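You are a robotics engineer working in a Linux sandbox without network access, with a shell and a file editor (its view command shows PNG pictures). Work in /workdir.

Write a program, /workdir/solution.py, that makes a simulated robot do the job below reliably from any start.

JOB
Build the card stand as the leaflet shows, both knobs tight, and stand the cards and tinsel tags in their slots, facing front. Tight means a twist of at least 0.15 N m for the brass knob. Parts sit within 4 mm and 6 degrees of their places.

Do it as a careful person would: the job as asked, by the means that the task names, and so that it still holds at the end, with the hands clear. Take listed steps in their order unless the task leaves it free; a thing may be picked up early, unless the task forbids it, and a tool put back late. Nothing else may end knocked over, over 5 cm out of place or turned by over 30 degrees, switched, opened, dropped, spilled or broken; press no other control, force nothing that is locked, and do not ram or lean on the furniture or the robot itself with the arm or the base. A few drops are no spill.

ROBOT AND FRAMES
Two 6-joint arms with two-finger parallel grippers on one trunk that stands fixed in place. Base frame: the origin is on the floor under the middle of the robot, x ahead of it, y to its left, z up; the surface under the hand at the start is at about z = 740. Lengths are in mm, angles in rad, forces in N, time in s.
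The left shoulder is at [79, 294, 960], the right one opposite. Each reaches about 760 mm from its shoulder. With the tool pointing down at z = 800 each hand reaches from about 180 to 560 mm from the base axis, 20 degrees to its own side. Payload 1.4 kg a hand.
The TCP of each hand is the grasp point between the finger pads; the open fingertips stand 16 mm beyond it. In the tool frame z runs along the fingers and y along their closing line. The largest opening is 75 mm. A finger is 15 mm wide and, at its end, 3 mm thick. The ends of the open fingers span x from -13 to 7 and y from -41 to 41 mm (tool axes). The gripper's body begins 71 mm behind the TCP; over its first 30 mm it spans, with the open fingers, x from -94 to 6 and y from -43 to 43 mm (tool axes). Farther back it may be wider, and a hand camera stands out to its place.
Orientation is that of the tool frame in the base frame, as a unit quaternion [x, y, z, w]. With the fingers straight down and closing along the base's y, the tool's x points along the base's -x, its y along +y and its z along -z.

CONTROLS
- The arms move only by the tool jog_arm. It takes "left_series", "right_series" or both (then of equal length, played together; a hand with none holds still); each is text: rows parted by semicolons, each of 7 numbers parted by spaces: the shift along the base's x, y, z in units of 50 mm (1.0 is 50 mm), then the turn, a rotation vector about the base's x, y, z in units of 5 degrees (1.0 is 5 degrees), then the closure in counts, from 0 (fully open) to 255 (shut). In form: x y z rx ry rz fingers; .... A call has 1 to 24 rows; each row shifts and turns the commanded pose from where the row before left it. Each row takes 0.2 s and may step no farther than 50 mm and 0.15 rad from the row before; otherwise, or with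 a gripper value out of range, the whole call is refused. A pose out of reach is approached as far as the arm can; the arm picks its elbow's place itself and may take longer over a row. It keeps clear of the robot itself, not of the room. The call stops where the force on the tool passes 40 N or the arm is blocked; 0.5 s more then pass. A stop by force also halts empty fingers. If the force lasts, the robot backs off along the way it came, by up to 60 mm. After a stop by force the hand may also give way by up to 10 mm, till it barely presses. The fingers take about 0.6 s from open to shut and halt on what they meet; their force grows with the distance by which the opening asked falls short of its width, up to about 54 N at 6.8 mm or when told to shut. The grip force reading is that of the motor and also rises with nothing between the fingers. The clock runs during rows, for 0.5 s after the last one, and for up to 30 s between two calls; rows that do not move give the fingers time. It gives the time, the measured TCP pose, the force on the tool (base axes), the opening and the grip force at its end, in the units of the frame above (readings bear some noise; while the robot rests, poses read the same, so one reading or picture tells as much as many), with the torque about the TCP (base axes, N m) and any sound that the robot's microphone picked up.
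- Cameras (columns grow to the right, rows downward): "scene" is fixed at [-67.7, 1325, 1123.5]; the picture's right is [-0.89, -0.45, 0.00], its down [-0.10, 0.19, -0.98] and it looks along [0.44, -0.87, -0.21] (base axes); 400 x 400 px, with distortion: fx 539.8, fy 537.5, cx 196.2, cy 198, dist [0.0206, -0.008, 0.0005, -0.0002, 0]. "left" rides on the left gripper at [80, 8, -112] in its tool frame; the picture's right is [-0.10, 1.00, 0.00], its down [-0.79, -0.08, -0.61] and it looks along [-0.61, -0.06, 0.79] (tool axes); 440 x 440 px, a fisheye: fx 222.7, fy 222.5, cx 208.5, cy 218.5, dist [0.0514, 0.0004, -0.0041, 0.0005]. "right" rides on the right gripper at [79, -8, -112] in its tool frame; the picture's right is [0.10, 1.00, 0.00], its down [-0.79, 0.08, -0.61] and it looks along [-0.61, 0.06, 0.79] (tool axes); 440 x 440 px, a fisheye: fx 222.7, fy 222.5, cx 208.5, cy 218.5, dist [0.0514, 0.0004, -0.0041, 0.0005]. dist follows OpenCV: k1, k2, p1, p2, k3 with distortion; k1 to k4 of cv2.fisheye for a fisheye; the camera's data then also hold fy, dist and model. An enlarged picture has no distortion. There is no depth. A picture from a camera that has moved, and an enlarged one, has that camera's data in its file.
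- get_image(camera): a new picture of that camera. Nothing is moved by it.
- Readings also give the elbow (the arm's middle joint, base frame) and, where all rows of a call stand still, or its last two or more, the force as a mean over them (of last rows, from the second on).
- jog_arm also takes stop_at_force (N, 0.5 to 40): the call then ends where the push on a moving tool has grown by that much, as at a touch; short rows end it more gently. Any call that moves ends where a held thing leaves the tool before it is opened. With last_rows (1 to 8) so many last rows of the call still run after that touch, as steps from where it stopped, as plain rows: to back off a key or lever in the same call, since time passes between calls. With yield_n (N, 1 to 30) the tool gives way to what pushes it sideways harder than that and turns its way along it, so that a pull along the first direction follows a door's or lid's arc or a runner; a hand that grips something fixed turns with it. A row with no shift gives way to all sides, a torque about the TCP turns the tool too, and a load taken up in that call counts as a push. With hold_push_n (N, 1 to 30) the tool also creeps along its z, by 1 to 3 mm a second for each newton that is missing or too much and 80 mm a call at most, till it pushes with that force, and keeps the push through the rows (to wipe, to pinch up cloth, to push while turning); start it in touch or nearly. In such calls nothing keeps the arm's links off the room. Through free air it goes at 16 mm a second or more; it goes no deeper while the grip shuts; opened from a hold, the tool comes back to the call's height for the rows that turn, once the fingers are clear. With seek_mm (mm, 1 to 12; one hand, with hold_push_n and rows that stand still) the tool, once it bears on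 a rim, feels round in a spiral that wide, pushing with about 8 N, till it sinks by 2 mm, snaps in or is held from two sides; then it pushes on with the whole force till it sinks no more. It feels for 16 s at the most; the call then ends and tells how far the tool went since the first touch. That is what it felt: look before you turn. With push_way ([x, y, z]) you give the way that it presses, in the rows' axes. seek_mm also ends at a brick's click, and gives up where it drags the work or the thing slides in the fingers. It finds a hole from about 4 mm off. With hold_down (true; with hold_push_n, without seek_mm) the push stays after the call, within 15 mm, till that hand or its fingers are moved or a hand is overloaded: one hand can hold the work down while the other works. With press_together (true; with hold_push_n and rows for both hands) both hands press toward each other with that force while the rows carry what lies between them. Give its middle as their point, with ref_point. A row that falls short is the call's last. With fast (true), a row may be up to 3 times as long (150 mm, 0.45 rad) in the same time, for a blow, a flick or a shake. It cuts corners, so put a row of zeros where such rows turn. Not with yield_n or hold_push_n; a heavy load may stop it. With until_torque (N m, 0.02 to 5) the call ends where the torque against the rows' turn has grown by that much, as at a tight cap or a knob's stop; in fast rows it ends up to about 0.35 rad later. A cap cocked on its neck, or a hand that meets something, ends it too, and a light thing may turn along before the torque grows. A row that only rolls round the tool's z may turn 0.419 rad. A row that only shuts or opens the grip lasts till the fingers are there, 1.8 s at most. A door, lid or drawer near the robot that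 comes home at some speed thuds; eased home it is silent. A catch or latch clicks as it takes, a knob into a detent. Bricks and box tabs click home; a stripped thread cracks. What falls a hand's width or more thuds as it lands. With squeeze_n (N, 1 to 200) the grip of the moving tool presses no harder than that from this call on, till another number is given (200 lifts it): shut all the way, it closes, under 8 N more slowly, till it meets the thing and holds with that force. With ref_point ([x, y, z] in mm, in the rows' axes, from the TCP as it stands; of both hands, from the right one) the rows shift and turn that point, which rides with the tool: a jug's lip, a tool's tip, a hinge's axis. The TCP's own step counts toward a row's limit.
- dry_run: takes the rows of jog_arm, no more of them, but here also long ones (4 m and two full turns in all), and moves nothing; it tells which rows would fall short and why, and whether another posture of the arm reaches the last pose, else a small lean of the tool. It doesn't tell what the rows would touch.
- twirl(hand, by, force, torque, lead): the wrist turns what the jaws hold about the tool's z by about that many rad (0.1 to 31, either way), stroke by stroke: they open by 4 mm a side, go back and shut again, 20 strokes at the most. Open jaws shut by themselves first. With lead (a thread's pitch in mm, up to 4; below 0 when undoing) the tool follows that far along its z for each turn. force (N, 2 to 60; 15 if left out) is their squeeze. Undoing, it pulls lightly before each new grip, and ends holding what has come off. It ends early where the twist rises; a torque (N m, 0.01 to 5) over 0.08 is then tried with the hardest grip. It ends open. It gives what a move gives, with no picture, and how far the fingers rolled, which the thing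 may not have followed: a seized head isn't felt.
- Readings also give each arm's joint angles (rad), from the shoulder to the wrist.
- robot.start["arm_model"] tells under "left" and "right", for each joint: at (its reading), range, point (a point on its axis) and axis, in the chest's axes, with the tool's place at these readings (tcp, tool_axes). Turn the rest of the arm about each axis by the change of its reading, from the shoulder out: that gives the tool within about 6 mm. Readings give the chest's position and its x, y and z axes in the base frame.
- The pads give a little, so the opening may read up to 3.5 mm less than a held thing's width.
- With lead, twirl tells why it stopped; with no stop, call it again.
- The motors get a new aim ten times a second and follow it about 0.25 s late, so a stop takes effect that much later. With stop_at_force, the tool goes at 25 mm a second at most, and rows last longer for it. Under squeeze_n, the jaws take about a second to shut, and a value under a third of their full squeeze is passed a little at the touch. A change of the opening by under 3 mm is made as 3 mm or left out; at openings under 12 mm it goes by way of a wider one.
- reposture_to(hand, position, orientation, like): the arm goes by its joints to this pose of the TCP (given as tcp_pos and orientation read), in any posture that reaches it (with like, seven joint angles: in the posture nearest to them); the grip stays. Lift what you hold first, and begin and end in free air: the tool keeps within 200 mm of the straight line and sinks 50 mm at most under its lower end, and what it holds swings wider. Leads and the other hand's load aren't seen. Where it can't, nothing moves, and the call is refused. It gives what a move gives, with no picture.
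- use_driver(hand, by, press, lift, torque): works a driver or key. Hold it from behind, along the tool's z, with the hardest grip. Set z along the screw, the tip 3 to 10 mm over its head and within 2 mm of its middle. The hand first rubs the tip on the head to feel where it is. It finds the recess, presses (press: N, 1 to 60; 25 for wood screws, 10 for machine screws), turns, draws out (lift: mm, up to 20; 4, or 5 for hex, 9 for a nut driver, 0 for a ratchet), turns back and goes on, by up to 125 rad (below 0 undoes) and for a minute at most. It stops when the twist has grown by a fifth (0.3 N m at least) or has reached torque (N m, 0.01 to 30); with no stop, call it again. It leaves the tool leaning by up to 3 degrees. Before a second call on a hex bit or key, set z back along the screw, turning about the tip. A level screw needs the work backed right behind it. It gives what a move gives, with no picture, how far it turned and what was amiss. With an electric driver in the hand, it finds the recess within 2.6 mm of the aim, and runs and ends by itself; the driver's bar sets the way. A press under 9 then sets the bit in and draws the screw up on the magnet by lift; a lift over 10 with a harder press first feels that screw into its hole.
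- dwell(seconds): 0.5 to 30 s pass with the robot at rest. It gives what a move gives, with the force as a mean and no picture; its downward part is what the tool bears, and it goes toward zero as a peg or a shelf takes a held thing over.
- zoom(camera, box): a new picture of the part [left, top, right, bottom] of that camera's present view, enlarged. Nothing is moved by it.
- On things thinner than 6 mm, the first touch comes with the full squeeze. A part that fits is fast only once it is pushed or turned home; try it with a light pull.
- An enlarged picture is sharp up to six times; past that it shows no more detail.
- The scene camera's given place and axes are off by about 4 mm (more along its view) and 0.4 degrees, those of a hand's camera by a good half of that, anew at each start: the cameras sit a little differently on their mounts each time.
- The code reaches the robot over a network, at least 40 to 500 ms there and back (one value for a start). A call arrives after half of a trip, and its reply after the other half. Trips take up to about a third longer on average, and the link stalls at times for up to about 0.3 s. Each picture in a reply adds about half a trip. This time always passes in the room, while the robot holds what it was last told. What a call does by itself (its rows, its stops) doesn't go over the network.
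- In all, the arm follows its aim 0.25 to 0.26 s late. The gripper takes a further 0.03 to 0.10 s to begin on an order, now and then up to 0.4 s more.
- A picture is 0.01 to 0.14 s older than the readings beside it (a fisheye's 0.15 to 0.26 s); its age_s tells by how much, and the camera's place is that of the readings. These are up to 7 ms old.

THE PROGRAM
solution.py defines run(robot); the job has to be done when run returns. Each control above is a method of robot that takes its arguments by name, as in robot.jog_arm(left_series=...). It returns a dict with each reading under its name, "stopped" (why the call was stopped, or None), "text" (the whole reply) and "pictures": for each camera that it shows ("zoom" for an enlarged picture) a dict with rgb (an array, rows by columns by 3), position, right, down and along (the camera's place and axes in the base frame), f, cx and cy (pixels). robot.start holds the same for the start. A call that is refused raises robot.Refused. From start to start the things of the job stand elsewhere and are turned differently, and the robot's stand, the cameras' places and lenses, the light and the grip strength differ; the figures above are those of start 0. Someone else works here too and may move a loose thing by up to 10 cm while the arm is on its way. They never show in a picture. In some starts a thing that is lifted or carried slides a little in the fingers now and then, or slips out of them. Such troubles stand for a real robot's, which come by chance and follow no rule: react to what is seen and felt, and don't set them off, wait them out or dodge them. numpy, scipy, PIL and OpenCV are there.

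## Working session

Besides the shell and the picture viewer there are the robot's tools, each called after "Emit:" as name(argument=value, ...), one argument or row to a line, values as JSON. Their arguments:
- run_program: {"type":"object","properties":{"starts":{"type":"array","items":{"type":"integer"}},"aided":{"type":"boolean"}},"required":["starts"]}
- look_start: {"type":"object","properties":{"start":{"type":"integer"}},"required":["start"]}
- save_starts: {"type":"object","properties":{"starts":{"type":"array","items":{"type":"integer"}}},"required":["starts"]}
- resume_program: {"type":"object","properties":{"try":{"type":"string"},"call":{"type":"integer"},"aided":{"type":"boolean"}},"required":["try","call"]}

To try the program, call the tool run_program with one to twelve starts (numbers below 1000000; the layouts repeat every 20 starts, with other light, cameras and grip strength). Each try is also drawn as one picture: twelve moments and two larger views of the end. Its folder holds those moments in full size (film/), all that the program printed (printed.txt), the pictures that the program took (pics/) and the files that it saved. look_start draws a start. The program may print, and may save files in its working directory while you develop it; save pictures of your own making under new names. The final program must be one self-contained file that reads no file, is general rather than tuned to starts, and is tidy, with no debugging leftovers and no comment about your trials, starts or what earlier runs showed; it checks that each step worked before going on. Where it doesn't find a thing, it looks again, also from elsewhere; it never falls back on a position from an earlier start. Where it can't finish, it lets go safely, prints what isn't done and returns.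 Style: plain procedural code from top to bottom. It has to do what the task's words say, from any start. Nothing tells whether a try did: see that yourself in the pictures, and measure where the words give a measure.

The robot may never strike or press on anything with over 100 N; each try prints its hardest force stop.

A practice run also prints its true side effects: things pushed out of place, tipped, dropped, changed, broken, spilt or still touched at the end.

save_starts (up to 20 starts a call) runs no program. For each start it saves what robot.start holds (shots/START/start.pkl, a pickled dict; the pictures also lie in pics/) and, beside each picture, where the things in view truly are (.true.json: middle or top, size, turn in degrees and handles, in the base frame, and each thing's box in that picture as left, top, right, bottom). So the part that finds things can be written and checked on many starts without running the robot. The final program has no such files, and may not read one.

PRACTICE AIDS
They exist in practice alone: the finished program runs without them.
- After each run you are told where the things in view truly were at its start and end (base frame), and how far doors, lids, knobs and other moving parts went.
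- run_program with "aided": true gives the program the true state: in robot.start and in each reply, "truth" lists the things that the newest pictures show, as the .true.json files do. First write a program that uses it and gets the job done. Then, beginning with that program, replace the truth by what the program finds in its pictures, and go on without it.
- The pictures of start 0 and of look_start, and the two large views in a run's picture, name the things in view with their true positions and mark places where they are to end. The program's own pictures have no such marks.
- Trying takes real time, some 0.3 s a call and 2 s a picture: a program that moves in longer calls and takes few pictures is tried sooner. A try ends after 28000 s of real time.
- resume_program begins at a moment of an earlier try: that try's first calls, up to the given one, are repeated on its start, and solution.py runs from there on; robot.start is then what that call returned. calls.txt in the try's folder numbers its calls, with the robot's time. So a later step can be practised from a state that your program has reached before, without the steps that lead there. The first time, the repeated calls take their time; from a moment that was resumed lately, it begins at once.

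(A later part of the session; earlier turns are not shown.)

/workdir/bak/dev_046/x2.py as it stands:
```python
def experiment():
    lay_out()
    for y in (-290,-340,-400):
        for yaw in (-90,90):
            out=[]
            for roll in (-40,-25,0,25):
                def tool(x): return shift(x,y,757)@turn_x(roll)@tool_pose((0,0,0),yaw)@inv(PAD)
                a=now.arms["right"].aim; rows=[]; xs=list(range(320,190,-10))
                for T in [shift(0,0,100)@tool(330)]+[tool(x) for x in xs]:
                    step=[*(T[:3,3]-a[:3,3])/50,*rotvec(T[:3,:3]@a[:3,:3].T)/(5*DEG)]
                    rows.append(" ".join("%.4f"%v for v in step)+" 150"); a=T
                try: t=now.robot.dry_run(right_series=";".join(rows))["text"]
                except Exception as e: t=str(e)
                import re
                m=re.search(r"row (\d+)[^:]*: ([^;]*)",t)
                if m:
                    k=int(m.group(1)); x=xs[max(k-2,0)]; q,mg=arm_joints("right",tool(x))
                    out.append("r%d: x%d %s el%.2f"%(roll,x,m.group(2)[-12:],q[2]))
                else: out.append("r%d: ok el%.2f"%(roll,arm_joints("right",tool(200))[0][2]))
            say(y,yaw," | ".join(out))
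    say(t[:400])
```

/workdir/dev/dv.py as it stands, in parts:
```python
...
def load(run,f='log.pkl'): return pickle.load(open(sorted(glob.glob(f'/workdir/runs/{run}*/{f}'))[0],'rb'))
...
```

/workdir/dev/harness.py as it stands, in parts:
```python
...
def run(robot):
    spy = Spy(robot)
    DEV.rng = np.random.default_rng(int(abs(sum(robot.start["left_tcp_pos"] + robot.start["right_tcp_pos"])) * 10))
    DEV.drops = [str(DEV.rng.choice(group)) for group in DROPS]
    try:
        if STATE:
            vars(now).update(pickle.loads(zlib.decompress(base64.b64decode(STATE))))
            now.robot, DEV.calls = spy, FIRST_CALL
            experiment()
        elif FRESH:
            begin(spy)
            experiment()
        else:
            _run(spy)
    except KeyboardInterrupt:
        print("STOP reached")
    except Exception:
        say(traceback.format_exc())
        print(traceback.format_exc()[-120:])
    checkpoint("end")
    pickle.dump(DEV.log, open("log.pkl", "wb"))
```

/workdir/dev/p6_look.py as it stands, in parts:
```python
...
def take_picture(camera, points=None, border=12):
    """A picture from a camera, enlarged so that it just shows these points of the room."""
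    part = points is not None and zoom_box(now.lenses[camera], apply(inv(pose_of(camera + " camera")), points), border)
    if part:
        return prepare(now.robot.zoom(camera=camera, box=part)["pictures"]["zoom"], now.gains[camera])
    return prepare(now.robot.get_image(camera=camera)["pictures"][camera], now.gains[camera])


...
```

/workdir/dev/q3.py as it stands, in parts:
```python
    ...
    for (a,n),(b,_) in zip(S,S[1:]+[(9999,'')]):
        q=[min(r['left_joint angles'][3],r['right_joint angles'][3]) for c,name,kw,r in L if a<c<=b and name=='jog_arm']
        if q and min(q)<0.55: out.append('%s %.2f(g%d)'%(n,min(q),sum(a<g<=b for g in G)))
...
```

View /workdir/pics/a.png

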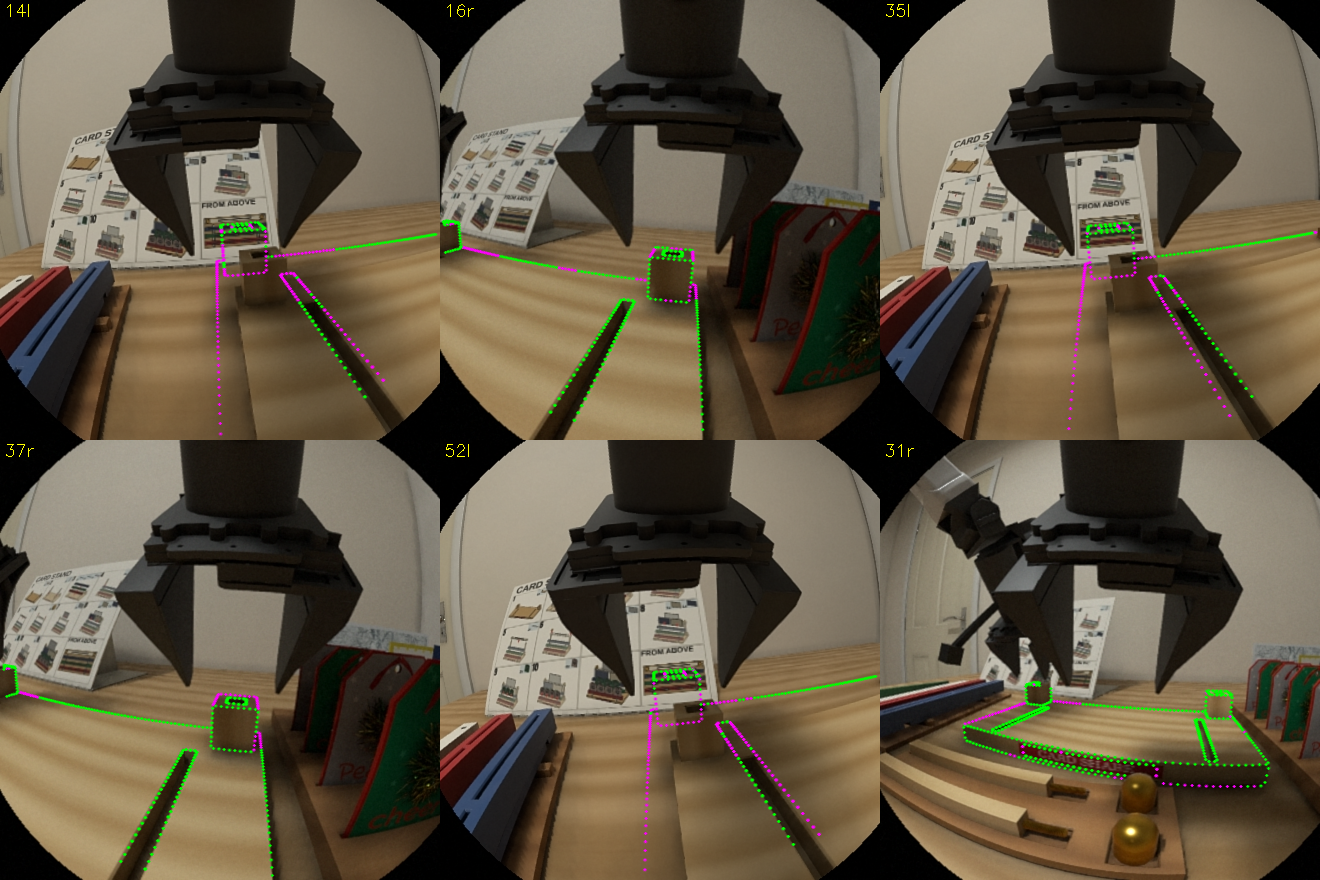

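```bash
cd /workdir/dev && cat dv.py && sed -n '/^def edge_points/,/^def seen_colours/p' p2_vision.py | head -150
```

```text
import glob,pickle,time,json,sys
for _f in sorted(glob.glob('/workdir/dev/p[1-9]_*.py')): exec(compile(open(_f).read(),_f,'exec'))
from PIL import Image
np.set_printoptions(precision=2,suppress=True,linewidth=170)
def load(run,f='log.pkl'): return pickle.load(open(sorted(glob.glob(f'/workdir/runs/{run}*/{f}'))[0],'rb'))
def overlay(pic,scene,groups,up,k=2):
    im=cv2.resize(pic['rgb'],None,fx=k,fy=k,interpolation=cv2.INTER_CUBIC)
    for w in groups:
        f=edge_samples(pic,scene,w,up,spread(.01,.01))
        if not f: continue
        tot,_=edge_match(f,np.zeros(len(f['uv'])),0.8)
        for uv,t in zip(f['uv'],tot):
            cv2.circle(im,tuple(np.round(((uv+.5)*k-.5)*8).astype(int)),7,(0,255,0) if t>.08 else (255,0,255),-1,cv2.LINE_AA,3)
    return im
def sheet(ims,cols,path='/workdir/pics/a.png',rot=True):
    h=max(i.shape[0] for i in ims); w=max(i.shape[1] for i in ims)
    W=np.zeros((h*((len(ims)+cols-1)//cols),w*cols,3),np.uint8)
    for n,i in enumerate(ims): W[n//cols*h:n//cols*h+i.shape[0],n%cols*w:n%cols*w+i.shape[1]]=i[::-1,::-1] if rot else i
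    Image.fromarray(W).save(path)
def ray(pic,C,u,v,rot=True):
    if rot: u,v=439-u,439-v
    x=(u+.5-pic['cx'])/pic['f']; y=(v+.5-pic['cy'])/pic.get('fy',pic['f'])
    if pic.get('model')=='fisheye':
        r=np.hypot(x,y); t=r; k=pic['dist']
        for _ in range(9): t=r/(1+k[0]*t**2+k[1]*t**4+k[2]*t**6+k[3]*t**8)
        x,y=x/r*np.tan(t),y/r*np.tan(t)
    W=inv(C); return W[:3,3],W[:3,:3]@unit(np.array([x,y,1]))
def onplane(r,ax,val): o,d=r; return (o+d*(val-o[ax])/d[ax]).round(1)
def truth(s):
    seen={}
    for c in ['scene','left','right']:
        for t in json.load(open(f'/workdir/shots/{s%20}/pics/000_{c}.true.json'))['things']: seen[(t['name'],tuple(t['centre']))]=t
    T=list(seen.values()); g=lambda n:sorted([t for t in T if t['name']==n],key=lambda t:t['centre'][0])
    b=g('stand base')[0]; sd=g('stepped side')[0]; po=g('post')
    o=dict(base=shift(*b['centre'][:2],740)@turn_z(b['yaw']+90),rack=shift(*sd['centre'][:2],740)@turn_z(sd['yaw']+90))
    a,c=np.array(po[0]['centre']),np.array(po[1]['centre']); m=(a+c)/2
    o['post tray']=shift(m[0],m[1],740)@turn_z(np.arctan2(*(c-a)[1::-1])/DEG); o['all']=T
    for n,k in(('red rail',)*2,('green rail',)*2,('blue rail',)*2,('top bar','bar')):
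        t=g(n)[0]; o[k]=shift(*t['centre'])@turn_z(t['yaw']-90)@shift(0,0,-10 if k=='bar' else -13)
    return o
def fmt(T): return '(%.1f %.1f %.1f | %.1f)'%(*T[:3,3],heading(T))
import zlib
def say(*a): print(*a)
def pretty(step): return "[%5.1f %5.1f %5.1f |%5.1f %5.1f %5.1f]" % tuple(step / [1, 1, 1, DEG, DEG, DEG])
def rdir(run): return sorted(glob.glob(f'/workdir/runs/{run}*'))[0]
def thaw(run,call): vars(now).update(pickle.load(open(rdir(run)+'/state_%04d.pkl'%call,'rb')))
def relook(run,call):
    camera,pic,st,tr=pickle.loads(zlib.decompress(open(rdir(run)+'/look_%04d.pkl'%call,'rb').read()))
    vars(now).update(pickle.loads(st)); now.truth=tr
    return camera,prepare(pic,now.gains[camera])
def looks(run): return sorted(int(f[-8:-4]) for f in glob.glob(rdir(run)+'/look_*.pkl'))
def drawn(camera,pic,names,k=1.5):
    all_names,scene,up=view_from(pose_of(camera+' camera'))
    im=overlay(pic,scene,[[all_names.index(n)] for n in names],up,k)
    return im if camera=='scene' else im[::-1,::-1].copy()
def who(hand,q,opening,load=None):
    links=arm_links(hand,q,opening); out=[]
    items=[(n,placed(n)) for n,t in now.things.items() if t.kind and t.parent not in HANDS]+list(zip(('table','trunk','leaflet','tub'),now.furniture))
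    parts=[('%s%d'%(n,i),b[None]) for n,l in zip(('hand','wrist','fore','upper'),links[:3]) for i,b in enumerate(blocks_of([l]))]
    if load: parts+=[('load',blocks_of([(load[0],links[0][1]@load[1])]))]
    out=[(round(gap(b,blocks_of([it])),1),p,n) for p,b in parts for n,it in items]
    return sorted(out)[:4]
def edge_points(pic, scene, group, up, spacing=7):
    """Points on the visible edges of the group's models: how each moves across its edge in the picture
    with a step of the group's first model, the colours on its two sides, and whether these are unsure."""
    C = scene[group[0]][1]
    edges = np.concatenate([apply(inv(C) @ scene[i][1], scene[i][0]["edges"]) for i in group])
    start, span = edges[:, 0], edges[:, 1] - edges[:, 0]
    gap = max(1.5, spacing * max(np.linalg.norm(apply(C, start), axis=1).min(), 120) / pic["f"])
    counts = np.maximum(1, np.round(np.linalg.norm(span, axis=1) / gap)).astype(int)
    edge = np.repeat(np.arange(len(counts)), counts)
    part = (np.arange(len(edge)) - np.repeat(np.cumsum(counts) - counts, counts) + 0.5) / counts[edge]
    local = start[edge] + span[edge] * part[:, None]
    P, way = apply(C, local), unit(span[edge]) @ C[:3, :3].T
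    uv = project(pic, P)
    along = project(pic, P + way) - uv
    extent = np.linalg.norm(along, axis=1) * np.linalg.norm(span[edge], axis=1)
    keep = np.flatnonzero(in_picture(pic, uv) & (P[:, 2] > 10) & (extent > 3.5))
    keep = keep[cast(scene, unit(P[keep]), up)[0] > np.linalg.norm(P[keep], axis=1) - 0.4]
    rays, aside = unit(P[keep]), unit(np.cross(P[keep], way[keep]))
    (depth_minus, minus, hit_minus), (depth_plus, plus, hit_plus) = [cast(scene, unit(rays + s * aside / pic["f"]), up) for s in (-0.5, 0.5)]
    contrast = np.linalg.norm(plus - minus, axis=1) / (np.linalg.norm(plus + minus, axis=1) + 1)
    pale = np.all([side.min(1) > 0.81 * side.max(1) for side in (plus, minus)], axis=0)      # a shadow can turn their contrast round
    unsure = (hit_minus != hit_plus) & ((contrast < 0.06 + 0.2 * pale) | (np.abs(depth_plus - depth_minus) > 220))
    good = ((contrast > 0.04) | unsure) & (np.isin(hit_minus, group) | np.isin(hit_plus, group))
    keep, aside = keep[good], aside[good]
    if len(keep) < 3:
        return None
    P, uv, along = P[keep], uv[keep], unit(along[keep])
    normal = along[:, ::-1] * (-1, 1)
    slope = np.stack([((project(pic, P + 0.1 * e) - uv) * normal).sum(1) / 0.1 for e in np.eye(3)], 1)
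    sign = np.sign((slope * aside).sum(1))[:, None]
    slope = slope * sign @ C[:3, :3]
    return dict(J=np.hstack([slope, np.cross(local[keep], slope)]), uv=uv, along=along, normal=normal * sign,
                extent=extent[keep], plus=plus[good], minus=minus[good], unsure=unsure[good], local=local[keep],
                share=0.5 / np.sqrt(np.bincount(edge[keep])[edge[keep]]))


def edge_samples(pic, scene, group, up, cov):
    """The edge points, each with the strongest edges of the right colours that the picture shows across it."""
    found = edge_points(pic, scene, group, up)
    if not found:
        return None
    J, uv, along, normal, extent, plus, minus = (found[k] for k in "J uv along normal extent plus minus".split())
    reach = int(np.clip(3 * np.sqrt(np.percentile((J @ cov * J).sum(1), 90)) + 4, 6, 70))
    line = uv[:, None] + normal[:, None] * np.arange(-reach, reach + 1)[:, None]
    width = np.minimum(extent / 4, 2.5)[:, None, None] * along[:, None]
    rgb = sum(sample(pic, line + s * width) for s in (-1, -0.5, 0, 0.5, 1)) / 5
    shading = 0.12 * (plus[:, :, None] * plus[:, None] + minus[:, :, None] * minus[:, None])
    noise = (0.004 * (plus + minus).sum(1) ** 2 / 3 + 20)[:, None, None] * np.eye(3)
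    weights = unit(np.linalg.solve(shading + noise, (plus - minus)[..., None])[..., 0])
    change = np.gradient(rgb, axis=1)
    response = np.where(found["unsure"][:, None], np.linalg.norm(change, axis=2), (change * weights[:, None]).sum(2))
    level = gaussian_filter1d(np.linalg.norm(rgb, axis=2), 3, axis=1) + 40
    strength = np.clip((response / level - 0.006) / 0.05, 0, None)
    left, right = np.roll(response, 1, 1), np.roll(response, -1, 1)
    peak = (response > left) & (response >= right) & in_picture(pic, line, 1)
    peak[:, [0, -1]] = False
    strength = np.where(peak, strength / (1 + strength), 0)
    offset = np.arange(-reach, reach + 1) + (right - left) / np.maximum(2 * (2 * response - left - right), 1e-6) * peak
    best = np.argsort(-strength, axis=1)[:, :8]
    return dict(found, offset=np.take_along_axis(offset, best, 1), strength=np.take_along_axis(strength, best, 1))


def edge_match(found, moved, sigma):
    """How well each sample, moved by so many pixels, lies on an edge, and where that edge is."""
    pull = found["strength"] * np.exp(-0.5 * ((found["offset"] - moved[:, None]) / sigma) ** 2)
    total = pull.sum(1)
    return total, (pull * found["offset"]).sum(1) / (total + 1e-9)


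def slide_to_edges(found, d, mean, prior, sigmas):
    """Moves the step d to the nearest good match of the edges; gives it with its information and score."""
    J = found["J"]
    for sigma in sigmas:
        total, goal = edge_match(found, J @ d, sigma)
        weight = total / (total + 0.15) * found["share"] / sigma ** 2
        information = J.T @ (J * weight[:, None])
        d = np.linalg.solve(information + prior, J.T @ (weight * goal) + prior @ mean)
    total = edge_match(found, J @ d, 1.0)[0]
    score = (np.log1p(np.minimum(total, 1) / 0.15) * found["share"]).sum() - 0.5 * (d - mean) @ prior @ (d - mean)
    return d, information, score


def search_starts(found, mean, cov, count):
    """The best of many steps drawn from the prior."""
    J = found["J"]
    pick = np.unique(np.linspace(0, len(J) - 1, 300).astype(int))
    scale = np.sqrt((J @ cov * J).sum(1).mean())
    sigma = max(1.0, scale / 4)
    grid = np.arange(-80, 81)
    table = found["strength"][pick, :, None] * np.exp(-0.5 * ((found["offset"][pick, :, None] - grid) / sigma) ** 2)
    table = np.log1p(table.max(1) / 0.15) * found["share"][pick, None] * len(J) / len(pick)
    draws = np.random.default_rng(0).standard_normal((6000 if scale > 3 else 600, 6))
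    steps = mean + 1.2 * draws @ np.linalg.cholesky(cov).T
    cells = np.clip(np.round(steps @ J[pick].T).astype(int) + 80, 0, 160)
    score = table[np.arange(len(pick)), cells].sum(1) - 0.3 * (draws ** 2).sum(1)
    return [np.zeros(6)] + list(steps[np.argsort(-score)[:count]]), sigma


def fit_model(pics, scene, group, up, cov):
    """Fits a rigid group of the scene to pictures from one place. Gives the step from its expected pose,
    what the pictures tell of that step, the share of edge points that lie on an edge, and their weight."""
    expected = scene[group[0]][1]
    cov = cov + spread(0.02, 0.01)
    C, prior, window = expected, np.linalg.inv(cov), cov
    for stage in range(4):
        moved = [(model, C @ inv(expected) @ T if i in group else T) for i, (model, T) in enumerate(scene)]
        parts = [p for p in (edge_samples(pic, moved, group, up, window) for pic in pics) if p]
        if not parts:
            return np.zeros(6), np.zeros((6, 6)), 0.0, 0
        found = {key: np.concatenate([p[key] for p in parts]) for key in parts[0]}
        mean = pose_step(inv(C) @ expected)
        starts, sigma = search_starts(found, mean, cov, 10) if stage == 0 else ([np.zeros(6)], 2.0 if stage == 1 else 1.0)
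        sigmas = list(np.geomspace(sigma, 1.0, 6)) + [0.8, 0.7, 0.7]
        d, information, _ = max((slide_to_edges(found, s, mean, prior, sigmas) for s in starts), key=lambda r: r[2])
        C = C @ step_pose(d)
        window = cov * 0.05
        if stage and np.abs(found["J"] @ d).mean() < 0.4:
            break
    total = edge_match(found, found["J"] @ d, 0.8)[0]
    matched = ((total > 0.08) * found["share"]).sum() / found["share"].sum()
    return pose_step(inv(expected) @ C), information, matched, found["share"].sum()


# ---------------------------------------------------------------- colours, and the search for a thing on the table

def seen_colours(pic, scene, index, up, count=400):
```

```bash
cd /workdir/dev && grep -n "slide rack" -A14 ../runs/053_start124/say.txt | cut -c1-150 | head -120
```

```text
682: 669   slide rack [array([ 235. , -339.4])]
683- 671    r rack        m0.88 w170.7 c0.74 [ -0.6   0.1  -0.9 |  0.2  -0.0   0.0] 
684- 672      settle [ -1.4  -0.1   1.7 | -0.4  -0.2   0.3] [ -0.6 -10.   -1.   -3.4   1.8   4.5] [ 0.6 -0.   0.5]
685- 673      settle [  1.2  -9.4   9.0 |  1.6   0.2   0.2] [  0.6 -25.7 -15.   -0.    1.3   2.3] [ 0.6 -0.2  1.3]
686- 674      settle [  1.4  -9.0   8.6 |  1.5   0.2  -0.2] [ -0.4 -40.7 -28.1   3.2  -0.2   4.6] [ 0.6 -0.   1.3]
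687- 677 TROUBLE rack the right hand does not get to its grip
688- 677   refind base
689- 679    r base        m0.77 w183.3 c0.40 [ -1.9   1.5  -0.4 | -0.0   0.1   0.2] 
690- 679   refind rack
691- 681    r base        m0.56 w45.0 c0.23 [  2.8  -3.0  -2.0 | -0.3  -0.1  -0.3] 
692- 681    r rack        m0.82 w193.8 c0.86 [-11.1  -0.8  -0.2 | -0.1   0.0   0.5] 
693: 681   slide rack [array([ 235. , -339.4])]
694- 683    r rack        m0.82 w150.6 c0.79 [  1.0   3.5  -1.2 |  0.3  -0.2  -0.1] 
695- 684      settle [ -0.5   0.4   1.0 | -0.3   0.0   0.1] [ 0.3 -9.7 -2.4  0.6  2.6  4.5] [0.3 0.  0.3]
696- 685      settle [  1.0  -9.2   9.6 |  1.6   0.0   0.1] [  0.2 -26.7 -15.8   5.1  -1.5   3. ] [ 0.6 -0.2  1.5]
697- 686      settle [  1.1  -8.7   9.3 |  1.5  -0.1   0.1] [ -0.9 -43.1 -28.7   9.9  -6.7   0.6] [ 0.5 -0.3  1.5]
698- 689 TROUBLE rack the right hand does not get to its grip
699- 689   refind base
700- 692    r base        m0.76 w203.2 c0.72 [ -0.7   0.6  -0.3 | -0.1  -0.1  -0.1] 
701- 692   refind rack
702- 694    r base        m0.72 w75.9 c0.50 [  2.7  -1.8  -1.7 | -0.2  -0.0  -0.5] 
703- 694    r rack        m0.85 w213.4 c0.84 [ -7.9  -0.1   1.0 | -0.4   0.1  -0.2] 
704: 694   slide rack [array([ 235. , -339.4])]
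705- 696    r rack        m0.85 w151.0 c0.81 [ -1.8   3.8  -0.1 |  0.6   0.4   0.0] 
706- 697      settle [  0.2   0.4   0.9 | -0.3  -0.1   0.2] [ 0.2 -9.4 -3.6  3.9  2.5  2.7] [ 0.2 -0.1  0.3]
707- 698      settle [  0.9  -6.9   9.0 |  0.9   0.0   0.2] [  0.1 -23.  -17.2  15.9   0.   -0.2] [ 1.1 -0.3  1.8]
708- 699      settle [  1.0  -6.5   8.8 |  1.0  -0.1   0.0] [ -1.2 -37.5 -28.8  25.6  -4.1  -1.6] [ 0.7 -0.3  1.7]
709- 702 TROUBLE rack the right hand does not get to its grip
710- 702   refind base
711- 704    r base        m0.76 w188.3 c0.68 [ -0.4   0.2  -0.1 | -0.1  -0.0   0.2] 
712- 704   refind rack
713- 706    r base        m0.81 w68.9 c0.79 [  3.1  -1.0   0.9 |  0.2   0.1  -0.5] 
714- 706    r rack        m0.80 w192.6 c0.86 [ -8.1  -1.9   0.7 | -0.1   0.1   0.1] 
715: 706   slide rack [array([ 235. , -339.4])]
716- 708    r rack        m0.82 w143.5 c0.76 [  0.5   3.1  -0.2 | -0.1  -0.4   0.4] 
717- 709      settle [  0.8  -0.1   0.8 | -0.3  -0.1   0.0] [-0.9 -8.3 -5.7  7.8  1.9  1.5] [ 0.4 -0.2  0.3]
718- 710      settle [  1.2  -9.3   8.9 |  1.6   0.3   0.1] [  0.2 -24.1 -19.5  11.3   2.1   1.5] [ 0.6 -0.   1.4]
719- 711      settle [  1.1  -8.8   8.7 |  1.7  -0.2   0.1] [ -1.8 -40.2 -31.1  11.6  -6.1  -1.6] [ 0.2 -0.4  1.1]
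720- 714 TROUBLE rack the right hand does not get to its grip
721- 714   refind base
722- 716    r base        m0.85 w196.8 c0.68 [ -0.0   0.3  -1.1 | -0.3  -0.2   0.4] 
723- 716   refind rack
724- 718    r base        m0.65 w40.9 c0.45 [  3.0  -0.2   1.0 |  0.1   0.1  -0.2] 
725- 718    r rack        m0.83 w201.3 c0.88 [ -9.9   1.0  -0.3 |  0.1   0.2  -0.5] 
726: 718   slide rack [array([ 235. , -339.4])]
727- 720    r rack        m0.81 w154.3 c0.78 [  1.5   1.3  -0.1 | -0.1  -0.7   0.7] 
728- 721      settle [  0.2   0.6  -0.3 |  0.1   0.3  -0.1] [-0.6 -9.6 -4.   5.9  3.9  2.4] [-0.3  0.1 -0.1]
729- 722      settle [  0.2   0.0   0.9 |  0.1  -0.1   0.1] [ -1.  -11.   -3.6   5.8   3.1   1. ] [-0.1 -0.1  0.1]
730- 724      short {'right': array([-6.4, -0.1,  0. ])} 70.1 [7.3, 0.8, -0.1]
731- 728 TROUBLE rack a pose is out of reach
732- 728   refind base
733- 729 TROUBLE rack a pose is out of reach
734- 729   refind base
735- 730 TROUBLE rack a pose is out of reach
736- 730   refind base
737- 731 TROUBLE rack a pose is out of reach
738- 731 == do_step winter card t=1656 real=2514 pics=171 cpu=99
739- 732 STOPPED stopped in row 8 (right hand): the held thing left the tool; the commanded pose is now the measured one
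740- 732 TROUBLE winter card stopped in row 8 (right hand): the held thing left the tool; the commanded pose is now the measured one
--
1625:1409   slide rack [array([ 226.5, -363.2]), array([ 353.8, -339.4])]
1626-1411    r rack        m0.74 w62.8 c0.83 [  0.6   0.0   0.9 | -0.1   0.9   0.1] 
1627-1412      settle [ -0.4  -2.1   1.2 |  0.9  -0.3  -0.7] [-10.3   3.3   1.9  -0.8   0.5   1. ] [-0.3  0.1 -0.1]
1628-1413      settle [ -0.5  -1.2   0.6 |  0.5  -0.3  -0.2] [-11.5   2.1   2.1  -1.7  -3.8   1.9] [-0.1  0.   0. ]
1629-1414      settle [ -0.4  -0.2  -0.0 | -0.1  -0.0  -0.2] [-11.4   2.3   2.1  -1.4  -3.7   3.6] [0.1 0.2 0. ]
1630-1416      short {'right': array([ 10.7, -10.7,   3.7])} 70.1 [-1.5, 2.7, -7.1]
1631-1417      short {'right': array([ 9.1, -8.5,  1.3])} 70.1 [-1.4, 1.8, -8.3]
1632-1418      short {'right': array([ 7.5, -2.3,  0.8])} 70.1 [-0.6, 2.6, -8.5]
1633-1419      short {'right': array([6.1, 1.7, 1.2])} 70.1 [-0.5, 1.7, -9.3]
1634-1420      short {'right': array([-1.1, -1.4,  5.6])} 70.1 [-4.8, -0.9, -7.6]
1635-1421      short {'right': array([-1.4, -0.8,  4.1])} 70.1 [-3.2, 0.3, -9.6]
1636-1422      short {'right': array([-1.2, -0.8,  2.8])} 70.1 [-1.3, -0.3, -10.2]
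1637-1423      short {'right': array([-1.2,  0. ,  1.7])} 70.1 [-0.5, 0.2, -12.1]
1638-1426   refind rack
1639-1428    r base        m0.69 w65.2 c0.53 [ -0.6   0.9  -1.9 | -0.1   0.1  -0.1] 
```

```bash
cd /workdir/dev && cat dg.sh; python3 - <<'E'
exec(open('dv.py').read())
L=load('053_start124')
for c,n,kw,r in L:
    if 721<=c<=735 and n not in('zoom','get_image'):
        s=kw.get('right_series','')
        print(c,n,len(s.split(';')),'w',r['right_width'],r['right_tcp_pos'],r['right_joint angles'],'|',r['text'][:260].replace('\n',' ') if 'reach' in r['text'] or r['stopped'] else '')
E
cat p5_motion.py
```

```text
#!/bin/bash
# dg.sh RUN from to [all]
f=$(ls -d /workdir/runs/$1*)/say.txt
if [ -z "$4" ]; then awk -v a=$2 -v b=$3 '$1>=a && $1<=b' $f | grep -v "^ *[0-9]* *[lrs] [a-z]\|settle" | sed 's/  */ /g; s/\[ /[/g; s/ real=.*//' | cut -c1-150
else awk -v a=$2 -v b=$3 '$1>=a && $1<=b' $f | sed 's/  */ /g; s/\[ /[/g; s/ real=.*//; s/\(settle \[[^]]*\]\).*/\1/' | cut -c1-150; fi
721 jog_arm 10 w 74.6 [383.6, -301.3, 806.4] [-0.147, 0.438, 0.0, 2.026, 0.691, 1.555, 1.384] | 
722 jog_arm 13 w 74.6 [384.2, -301.6, 767.6] [-0.148, 0.539, 0.0, 2.063, 0.553, 1.552, 1.381] | 
723 jog_arm 1 w 70.1 [385.1, -301.5, 767.7] [-0.148, 0.539, 0.0, 2.063, 0.55, 1.55, 1.381] | 
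724 jog_arm 23 w 70.1 [269.8, -301.1, 766.0] [-0.22, 0.237, 0.0, 2.564, 0.358, 1.559, 1.321] | 
725 jog_arm 3 w 70.1 [269.7, -301.0, 766.0] [-0.22, 0.239, 0.0, 2.564, 0.358, 1.559, 1.321] | time_s: 1648.8 left_tcp_pos: [560.3, 139.7, 1043.4] left_orientation: [0.48, 0.633, -0.452, 0.406] left_contact_force: [0.4, -0.1, -0.2] left_wrist_torque: [-0.02, 0.01, -0.01] left_width: 43.7 left_grip_force: 0.1 left_joint angles: [0.023, 0.918, 0.0, 0.581,
726 jog_arm 1 w 70.1 [269.0, -300.9, 765.8] [-0.22, 0.237, 0.0, 2.567, 0.358, 1.559, 1.321] | 
727 jog_arm 1 w 74.9 [262.9, -299.8, 766.0] [-0.222, 0.237, 0.0, 2.569, 0.377, 1.557, 1.309] | 
728 jog_arm 5 w 74.9 [261.8, -299.5, 766.2] [-0.222, 0.234, 0.0, 2.573, 0.379, 1.557, 1.307] | time_s: 1651.8 left_tcp_pos: [560.3, 139.7, 1043.4] left_orientation: [0.48, 0.633, -0.452, 0.406] left_contact_force: [-0.7, -0.1, -0.2] left_wrist_torque: [0.0, 0.01, -0.01] left_width: 43.7 left_grip_force: 0.1 left_joint angles: [0.023, 0.918, 0.0, 0.581, 
729 jog_arm 21 w 74.9 [245.7, -296.9, 769.4] [-0.222, 0.222, 0.0, 2.58, 0.443, 1.562, 1.304] | time_s: 1653.2 left_tcp_pos: [560.3, 139.7, 1043.4] left_orientation: [0.48, 0.633, -0.452, 0.406] left_contact_force: [0.0, -0.2, -0.4] left_wrist_torque: [0.01, 0.0, 0.02] left_width: 43.7 left_grip_force: 0.1 left_joint angles: [0.023, 0.918, 0.0, 0.581, 1.
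730 jog_arm 19 w 74.9 [245.6, -296.8, 769.3] [-0.222, 0.222, 0.0, 2.58, 0.443, 1.562, 1.304] | time_s: 1654.6 left_tcp_pos: [560.3, 139.7, 1043.4] left_orientation: [0.48, 0.633, -0.452, 0.406] left_contact_force: [0.2, 0.0, 0.0] left_wrist_torque: [-0.01, -0.02, 0.03] left_width: 43.7 left_grip_force: 0.1 left_joint angles: [0.023, 0.918, 0.0, 0.581, 1
731 jog_arm 23 w 74.9 [245.6, -296.8, 769.3] [-0.222, 0.222, 0.0, 2.58, 0.443, 1.562, 1.304] | time_s: 1655.9 left_tcp_pos: [560.3, 139.7, 1043.4] left_orientation: [0.48, 0.633, -0.452, 0.406] left_contact_force: [-0.1, -0.6, 0.5] left_wrist_torque: [-0.03, -0.02, 0.02] left_width: 43.7 left_grip_force: 0.0 left_joint angles: [0.023, 0.918, 0.0, 0.581,
732 jog_arm 24 w 22.1 [238.8, -306.7, 848.6] [-0.143, 0.119, 0.0, 2.297, 0.908, 1.592, 0.541] | time_s: 1662.7 left_tcp_pos: [560.3, 139.7, 1043.4] left_orientation: [0.48, 0.633, -0.452, 0.406] left_contact_force: [0.3, -0.1, -0.1] left_wrist_torque: [0.02, -0.01, -0.06] left_width: 43.7 left_grip_force: 0.0 left_joint angles: [0.023, 0.918, 0.0, 0.581,
733 jog_arm 13 w 22.1 [430.0, -14.1, 934.0] [0.665, 0.642, 0.0, 1.152, 1.023, 1.677, 0.335] | 
735 jog_arm 10 w 22.1 [501.2, -313.7, 930.1] [0.003, 0.721, 0.0, 1.026, 1.272, 1.822, 0.672] | 


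# ---------------------------------------------------------------- keeping clear

LEVERS = np.array([600, 600, 450, 280, 230, 130])      # about how far the hand goes for a rad of each joint


class Trouble(Exception):
    """A step did not work."""


def other(hand):
    return HANDS[hand == "left"]


def blocks_of(scene):
    """Six planes and eight corners for each block of these (model, pose)."""
    return np.concatenate([np.concatenate([m["blocks"][:, :6] @ inv(T), m["blocks"][:, 6:] @ T.T], 1) for m, T in scene])


def gap(a, b):
    """At least so far apart are two sets of blocks; below zero they overlap."""
    def outside(a, b):
        corners = b[:, 6:].transpose(1, 0, 2).reshape(-1, 4)
        return (a[:, :6].reshape(-1, 4) @ corners.T).reshape(len(a), 6, 8, len(b)).min(2).max(1)
    return np.maximum(outside(a, b), outside(b, a).T).min()


def placed(name):
    return MODELS[now.things[name].kind], pose_of(name)


def fixtures(skip=(), furniture=None):
    """The blocks of all that the hands do not hold."""
    names = [n for n, thing in now.things.items() if thing.kind and thing.parent not in HANDS and n not in skip]
    return blocks_of([placed(n) for n in names] + (furniture or now.furniture))


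def arm_blocks(hand):
    arm = now.arms[hand]
    return blocks_of(arm_links(hand, joints_now(hand), arm.opening) + ([placed(arm.held)] if arm.held else []))


def clearance(hand, q, opening, room, rival=None, load=None):
    """The gap between an arm, with a load (model, pose in the tool), and the room or the other arm."""
    links = arm_links(hand, q, opening)
    carried = [(load[0], links[0][1] @ load[1])] if load else []
    body = blocks_of(carried + links)
    least = gap(body[:-1], room)
    if rival is not None:
        least = min(least, 0.55 * (gap(body, rival) - 8))
    if load:
        least = min(least, gap(body[:len(load[0]["blocks"])], body[-3:]))
    return least


def load_of(hand):
    held = now.arms[hand].held
    return (MODELS[now.things[held].kind], now.things[held].pose) if held else None


def find_path(hand, goal, margins=(28, 16, 7, 7, 7), start=None, rival=None):
    """Joint positions that lead to the goal well clear of everything, or None. With a start and a rival's blocks,
    it is for the empty hand at a later time."""
    room, opening, load = fixtures(), 45, None
    if start is None:
        start, rival, opening, load = joints_now(hand), arm_blocks(other(hand)), now.arms[hand].opening, load_of(hand)
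    ends = [(q, clearance(hand, q, opening, room, rival, load)) for q in (start, goal)]
    if ends[1][1] < -3:
        return None

    def free(q, margin):
        need = min([margin] + [g - 2 + 0.005 * margin * np.linalg.norm((q - end) * LEVERS) for end, g in ends])
        return clearance(hand, q, opening, room, rival, load) > need

    def way_is_free(a, b, margin):
        count = int(np.linalg.norm((b - a) * LEVERS) / 14) + 2
        return all(free(a + (b - a) * k / count, margin) for k in sorted(range(1, count), key=lambda k: -(k & -k)))

    if way_is_free(start, goal, margins[0]):
        return [start, goal]
    tools = [arm_links(hand, q, opening)[0][1] for q in (start, goal)]
    for margin in margins:
        drawn = [joints_for(hand, shift(-x, 0, z) @ T @ shift(0, 0, -back))[0] for T in tools
                 for x, z, back in ((0, 35, 0), (15, 70, 0), (0, 120, 0), (40, 170, 0), (0, 0, 45), (0, 40, 80), (60, 60, 0))]
        for k in range(1600 // margin):
            between = start + (goal - start) * now.rng.choice([0, 1, now.rng.random()])
            lifted = shift(*now.rng.normal((-20, 0, 90), 45)) @ arm_links(hand, between, opening)[0][1]
            aside = now.rng.normal(size=6) * 60 / LEVERS
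            drawn.append((joints_for(hand, lifted)[0], between + aside * now.rng.uniform(0.4, 2),
                          between + (park_joints(hand) - between) * now.rng.uniform(0, 0.7) + aside)[k % 3])
        drawn = np.clip(drawn, JOINT_LOW + 0.08, JOINT_HIGH - 0.08)
        nodes, checked = np.array([start, goal] + [q for q in drawn if q[2] > 0.5 and free(q, margin)]), set()
        lengths = np.linalg.norm((nodes[:, None] - nodes) * LEVERS, axis=2)
        lengths = lengths + 50 + 0.002 * lengths ** 2
        for _ in range(400):
            total, before = dijkstra(lengths, indices=1, return_predecessors=True)
            if total[0] > 1e5:
                break
            route = [0]
            while route[-1] != 1:
                route.append(before[route[-1]])
            for i, j in zip(route, route[1:]):
                if (i, j) not in checked and not way_is_free(nodes[i], nodes[j], margin):
                    lengths[i, j] = lengths[j, i] = 1e6
                    break
                checked.add((i, j))
            else:
                for k in range(len(route) - 2, 0, -1):
                    if way_is_free(nodes[route[k - 1]], nodes[route[k + 1]], margin):
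                        del route[k]
                return nodes[route]
    return None


# ---------------------------------------------------------------- moving

DEAD_BAND = np.array([5, 10, 10, 7, 6, 6]) / 1000       # friction holds each joint within this of its aim
STIFFNESS = np.array([80, 80, 80, 5, 5, 5]) * 1000.0    # N mm a rad
BIG_JOINTS = np.array([1, 1, 1, 0, 0, 0])
UP = np.array([0, 0, 1.0])


def send(aims, **options):
    """Plays rows that lead to these aims ({hand: poses as they are read}). Tells why it was stopped."""
    steps = {hand: [(a, b[:3, 3] - a[:3, 3], rotvec(b[:3, :3] @ a[:3, :3].T)) for a, b in zip([now.arms[hand].aim] + poses, poses)]
             for hand, poses in aims.items()}
    parts = 1 + np.max([[int(max(np.linalg.norm(way) / 49, np.linalg.norm(turn) / 0.148)) for _, way, turn in each]
                        for each in steps.values()], axis=0)
    aims = {hand: [frame(rot_of(turn * k / n) @ T[:3, :3], T[:3, 3] + way * k / n)
                   for (T, way, turn), n in zip(steps[hand], parts) for k in range(1, n + 1)] for hand in aims}
    for first in range(0, max(map(len, aims.values())), 24):
        series, before = {}, {hand: read_joints(hand) for hand in HANDS}
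        for hand, poses in aims.items():
            arm, rows = now.arms[hand], []
            for T in poses[first:first + 24]:
                step = [*(T[:3, 3] - arm.aim[:3, 3]) / 50, *rotvec(T[:3, :3] @ arm.aim[:3, :3].T) / (5 * DEG)]
                rows.append(" ".join("%.5f" % v for v in step) + " %d" % round(255 * (1 - arm.opening / 75)))
                arm.aim = T
            series[hand + "_series"] = ";".join(rows)
        now.reply = now.robot.jog_arm(**series, **options)
        stopped = now.reply["stopped"] or "out of reach" in now.reply["text"] and "a pose is out of reach"
        for hand in aims:
            arm_moved(hand, np.abs(read_joints(hand) - before[hand]).sum())
            if stopped:
                now.arms[hand].aim = read_pose(hand)
        if stopped:
            return stopped
    return None


def readings_for(hand, q):
    """The joint readings at which the arm truly stands at these joint angles."""
    goal, guess = arm_links(hand, q, 0)[0][1], q - now.arms[hand].error[:6]
    T, slope = arm_truth(hand, guess)
    weight = np.array([1, 1, 1, 200, 200, 200])
    J = slope[:, :6] * weight[:, None]
    return guess + np.linalg.solve(J.T @ J + 200 * np.eye(6), J.T @ (pose_step(inv(T) @ goal) * weight))


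def within_limits(q):
    return np.clip(q, JOINT_LOW + 0.01, JOINT_HIGH - 0.01)


def aims_along(hand, path, pace=1.0):
    """Aims for rows along a path of joint angles, easing in and out."""
    sag = now.arms[hand].sag
    path = [arm_joints(hand, now.arms[hand].aim)[0]] + [within_limits(readings_for(hand, q) - sag) for q in path]
    fine = np.vstack([np.linspace(a, b, 2 + int(np.abs(b - a).max() / 0.05))[1:] for a, b in zip(path, path[1:])])
    fine = np.vstack([path[0], fine])
    poses = [arm_pose(hand, q) for q in fine]
    steps = np.array([pose_step(inv(a) @ b) for a, b in zip(poses, poses[1:])])
    rows = np.max([np.linalg.norm(steps[:, :3], axis=1) / 44, np.linalg.norm(steps[:, 3:], axis=1) / 0.135,
                   np.abs(np.diff(fine, axis=0)).max(1) / 0.2], axis=0)
    clock = np.concatenate([[0], np.cumsum(rows + 1e-6)]) / pace
    speeds = np.concatenate([[0.5], np.ones(max(0, int(clock[-1]))), [0.5, 0.2]])
    times = np.cumsum(speeds) / speeds.sum() * clock[-1]
    return [arm_pose(hand, [np.interp(t, clock, column) for column in fine.T]) for t in times]


def follow(hand, path, pace=1.0):
    play(hand, aims_along(hand, path, pace))


def straight(hand, goal, start=None):
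    """Joint angles along the straight way of the tool to a pose."""
    start = pose_of(hand) if start is None else start
    step = pose_step(inv(start) @ goal)
    count = 1 + int(max(np.linalg.norm(step[:3]) / 15, np.linalg.norm(step[3:]) / 0.1))
    return [joints_for(hand, start @ step_pose(step * k / count))[0] for k in range(1, count + 1)]


def park_joints(hand):
    return joints_for(hand, tool_pose((270, 440 * SIDE[hand], 1010), 15 * SIDE[hand], 20, 15 * SIDE[hand]))[0]


def park(hand):
    path = find_path(hand, park_joints(hand))
    if path is not None and np.abs(path[0] - path[-1]).max() > 0.1:
        follow(hand, path[1:])


def travel(hand, goal, alone=False):
    """Takes the arm to these joint angles; unless alone, the other arm moves aside if it is in the way."""
    cramped = not alone and gap(blocks_of(arm_links(hand, goal, 40)), arm_blocks(other(hand))) < 100
    path = None if cramped else find_path(hand, goal, (28, 16))
    if path is None:
        if not alone:
            park(other(hand))
        path = find_path(hand, goal)
    if path is None:
        raise Trouble("no free way for the %s arm" % hand)
    follow(hand, path[1:])


def bend_elbow(hand):
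    """An elbow that has gone through its straight position comes back only while the hand sinks at full stretch."""
    q, stops = read_joints(hand), [(0, 0), (-0.47, 0), (-0.15, 0.17), (-0.39, 0.6)]
    if q[2] < 0.28:
        turns = np.vstack([np.linspace(a, b, 9)[1:] for a, b in zip(stops, stops[1:])])
        send({hand: [arm_pose(hand, within_limits(q + (0, lift, bend, -lift - bend, 0, 0))) for lift, bend in turns]})


def set_opening(hand, opening, **options):
    now.arms[hand].opening = float(np.clip(opening, 0, 75))
    send({hand: [now.arms[hand].aim]}, **options)


def give(hand, q, point, way, push=(0, 0, 0), twist=0.0):
    """The step of the joints' aims, mostly the soft wrist's, that shifts a point which rides on the tool
    this way, and also pushes there (N) and twists about the upright (N mm)."""
    _, points, axes = arm_chain(hand, q)
    J = np.cross(axes, point - points).T
    return (J.T @ (np.linalg.solve(J / STIFFNESS @ J.T, way) + push) + axes[:, 2] * twist) / STIFFNESS


def aim_at(hand, q, extra=0.0):
    return arm_pose(hand, within_limits(readings_for(hand, q) - now.arms[hand].sag + extra))


def play(hand, aims, **options):
    stopped = send({hand: aims}, **options)
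    if stopped or read_joints(hand)[2] < 0.2:
        raise Trouble(stopped or "the %s elbow is overstretched" % hand)


def miss(hand, goal, point):
    """The step from a pose that rides on the tool to where it is with the tool at its goal."""
    return pose_step(inv(pose_of(hand) @ point) @ goal @ point)


def settle(hand, goal, point, way, within, tries=3, lead_in=()):
    """Brings a pose that rides on the tool to rest where it is with the tool at its goal, ready to go on this way.
    The big joints arrive going that way, which takes up their friction; the wrist is shaken free of its own."""
    arm, q = now.arms[hand], joints_for(hand, goal)[0]
    going = np.where(joints_for(hand, shift(*way) @ goal)[0] - q > -3e-4, 1, -1) * BIG_JOINTS
    unhindered, shifted, off = arm.sag - DEAD_BAND * (going - arm.going), np.zeros(3), np.zeros(6)
    arm.sag, arm.going = unhindered, going
    slope = np.array([joints_for(hand, shift(*axis) @ goal)[0] - q for axis in np.eye(3)]).T
    for attempt in range(tries):
        behind = -DEAD_BAND * going
        far = np.linalg.norm(miss(hand, goal, point)[:3]) > 10
        aims = aims_along(hand, list(lead_in) + [q + 3 * behind], 0.5)[:-1] if far else [aim_at(hand, q, 3 * behind)]
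        for back, shake in zip((3, 2.2, 1.6, 1.1, 0.7, 0.4, 0.2, 0, 0), (25, -22, 19, -16, 13, -10, 8, -6, 0)):
            aims.append(aim_at(hand, q, back * behind + shake * (1 - BIG_JOINTS) / 1000))
        play(hand, aims)
        lead_in, before, off = (), off, miss(hand, goal, point)
        # A miss is put down to the joints' sag, but to a shift of the aim where that would take much sag.
        error = (0.95 if np.linalg.norm(off[:3]) > 2.5 and off[:3] @ before[:3] >= 0 else 0.5) * (joints_now(hand) - q)
        drift = np.linalg.solve(slope.T @ slope + 0.007 ** 2 * np.eye(3), slope.T @ error)
        arm.sag, arm.aim, shifted = np.clip(arm.sag + error - slope @ drift, -0.06, 0.06), shift(*drift) @ arm.aim, shifted + drift
        say("     settle", pretty(off), arm.sag * 1000, drift)
        if np.all(np.abs(off[:3]) < within) and np.linalg.norm(off[3:]) < 0.8 * DEG * max(1, within[0] / 2):
            return
        if attempt and np.linalg.norm(off[:3]) > 7:
            arm.sag, arm.aim = unhindered, shift(*-shifted) @ arm.aim
            return


def creep(hand, path, extras):
    """Goes on slowly from where the arm has settled, taking up the friction of each big joint that turns back."""
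    arm, aims, turned_at = now.arms[hand], [], path[0]
    for q, extra in zip(path, extras):
        going = np.where((q - turned_at) * arm.going < -0.002, -arm.going, arm.going)
        turned_at = np.where((q - turned_at) * going > 0, q, turned_at)
        arm.sag, arm.going = arm.sag - DEAD_BAND * (going - arm.going), going
        aims.append(aim_at(hand, q, extra))
    play(hand, aims)
```

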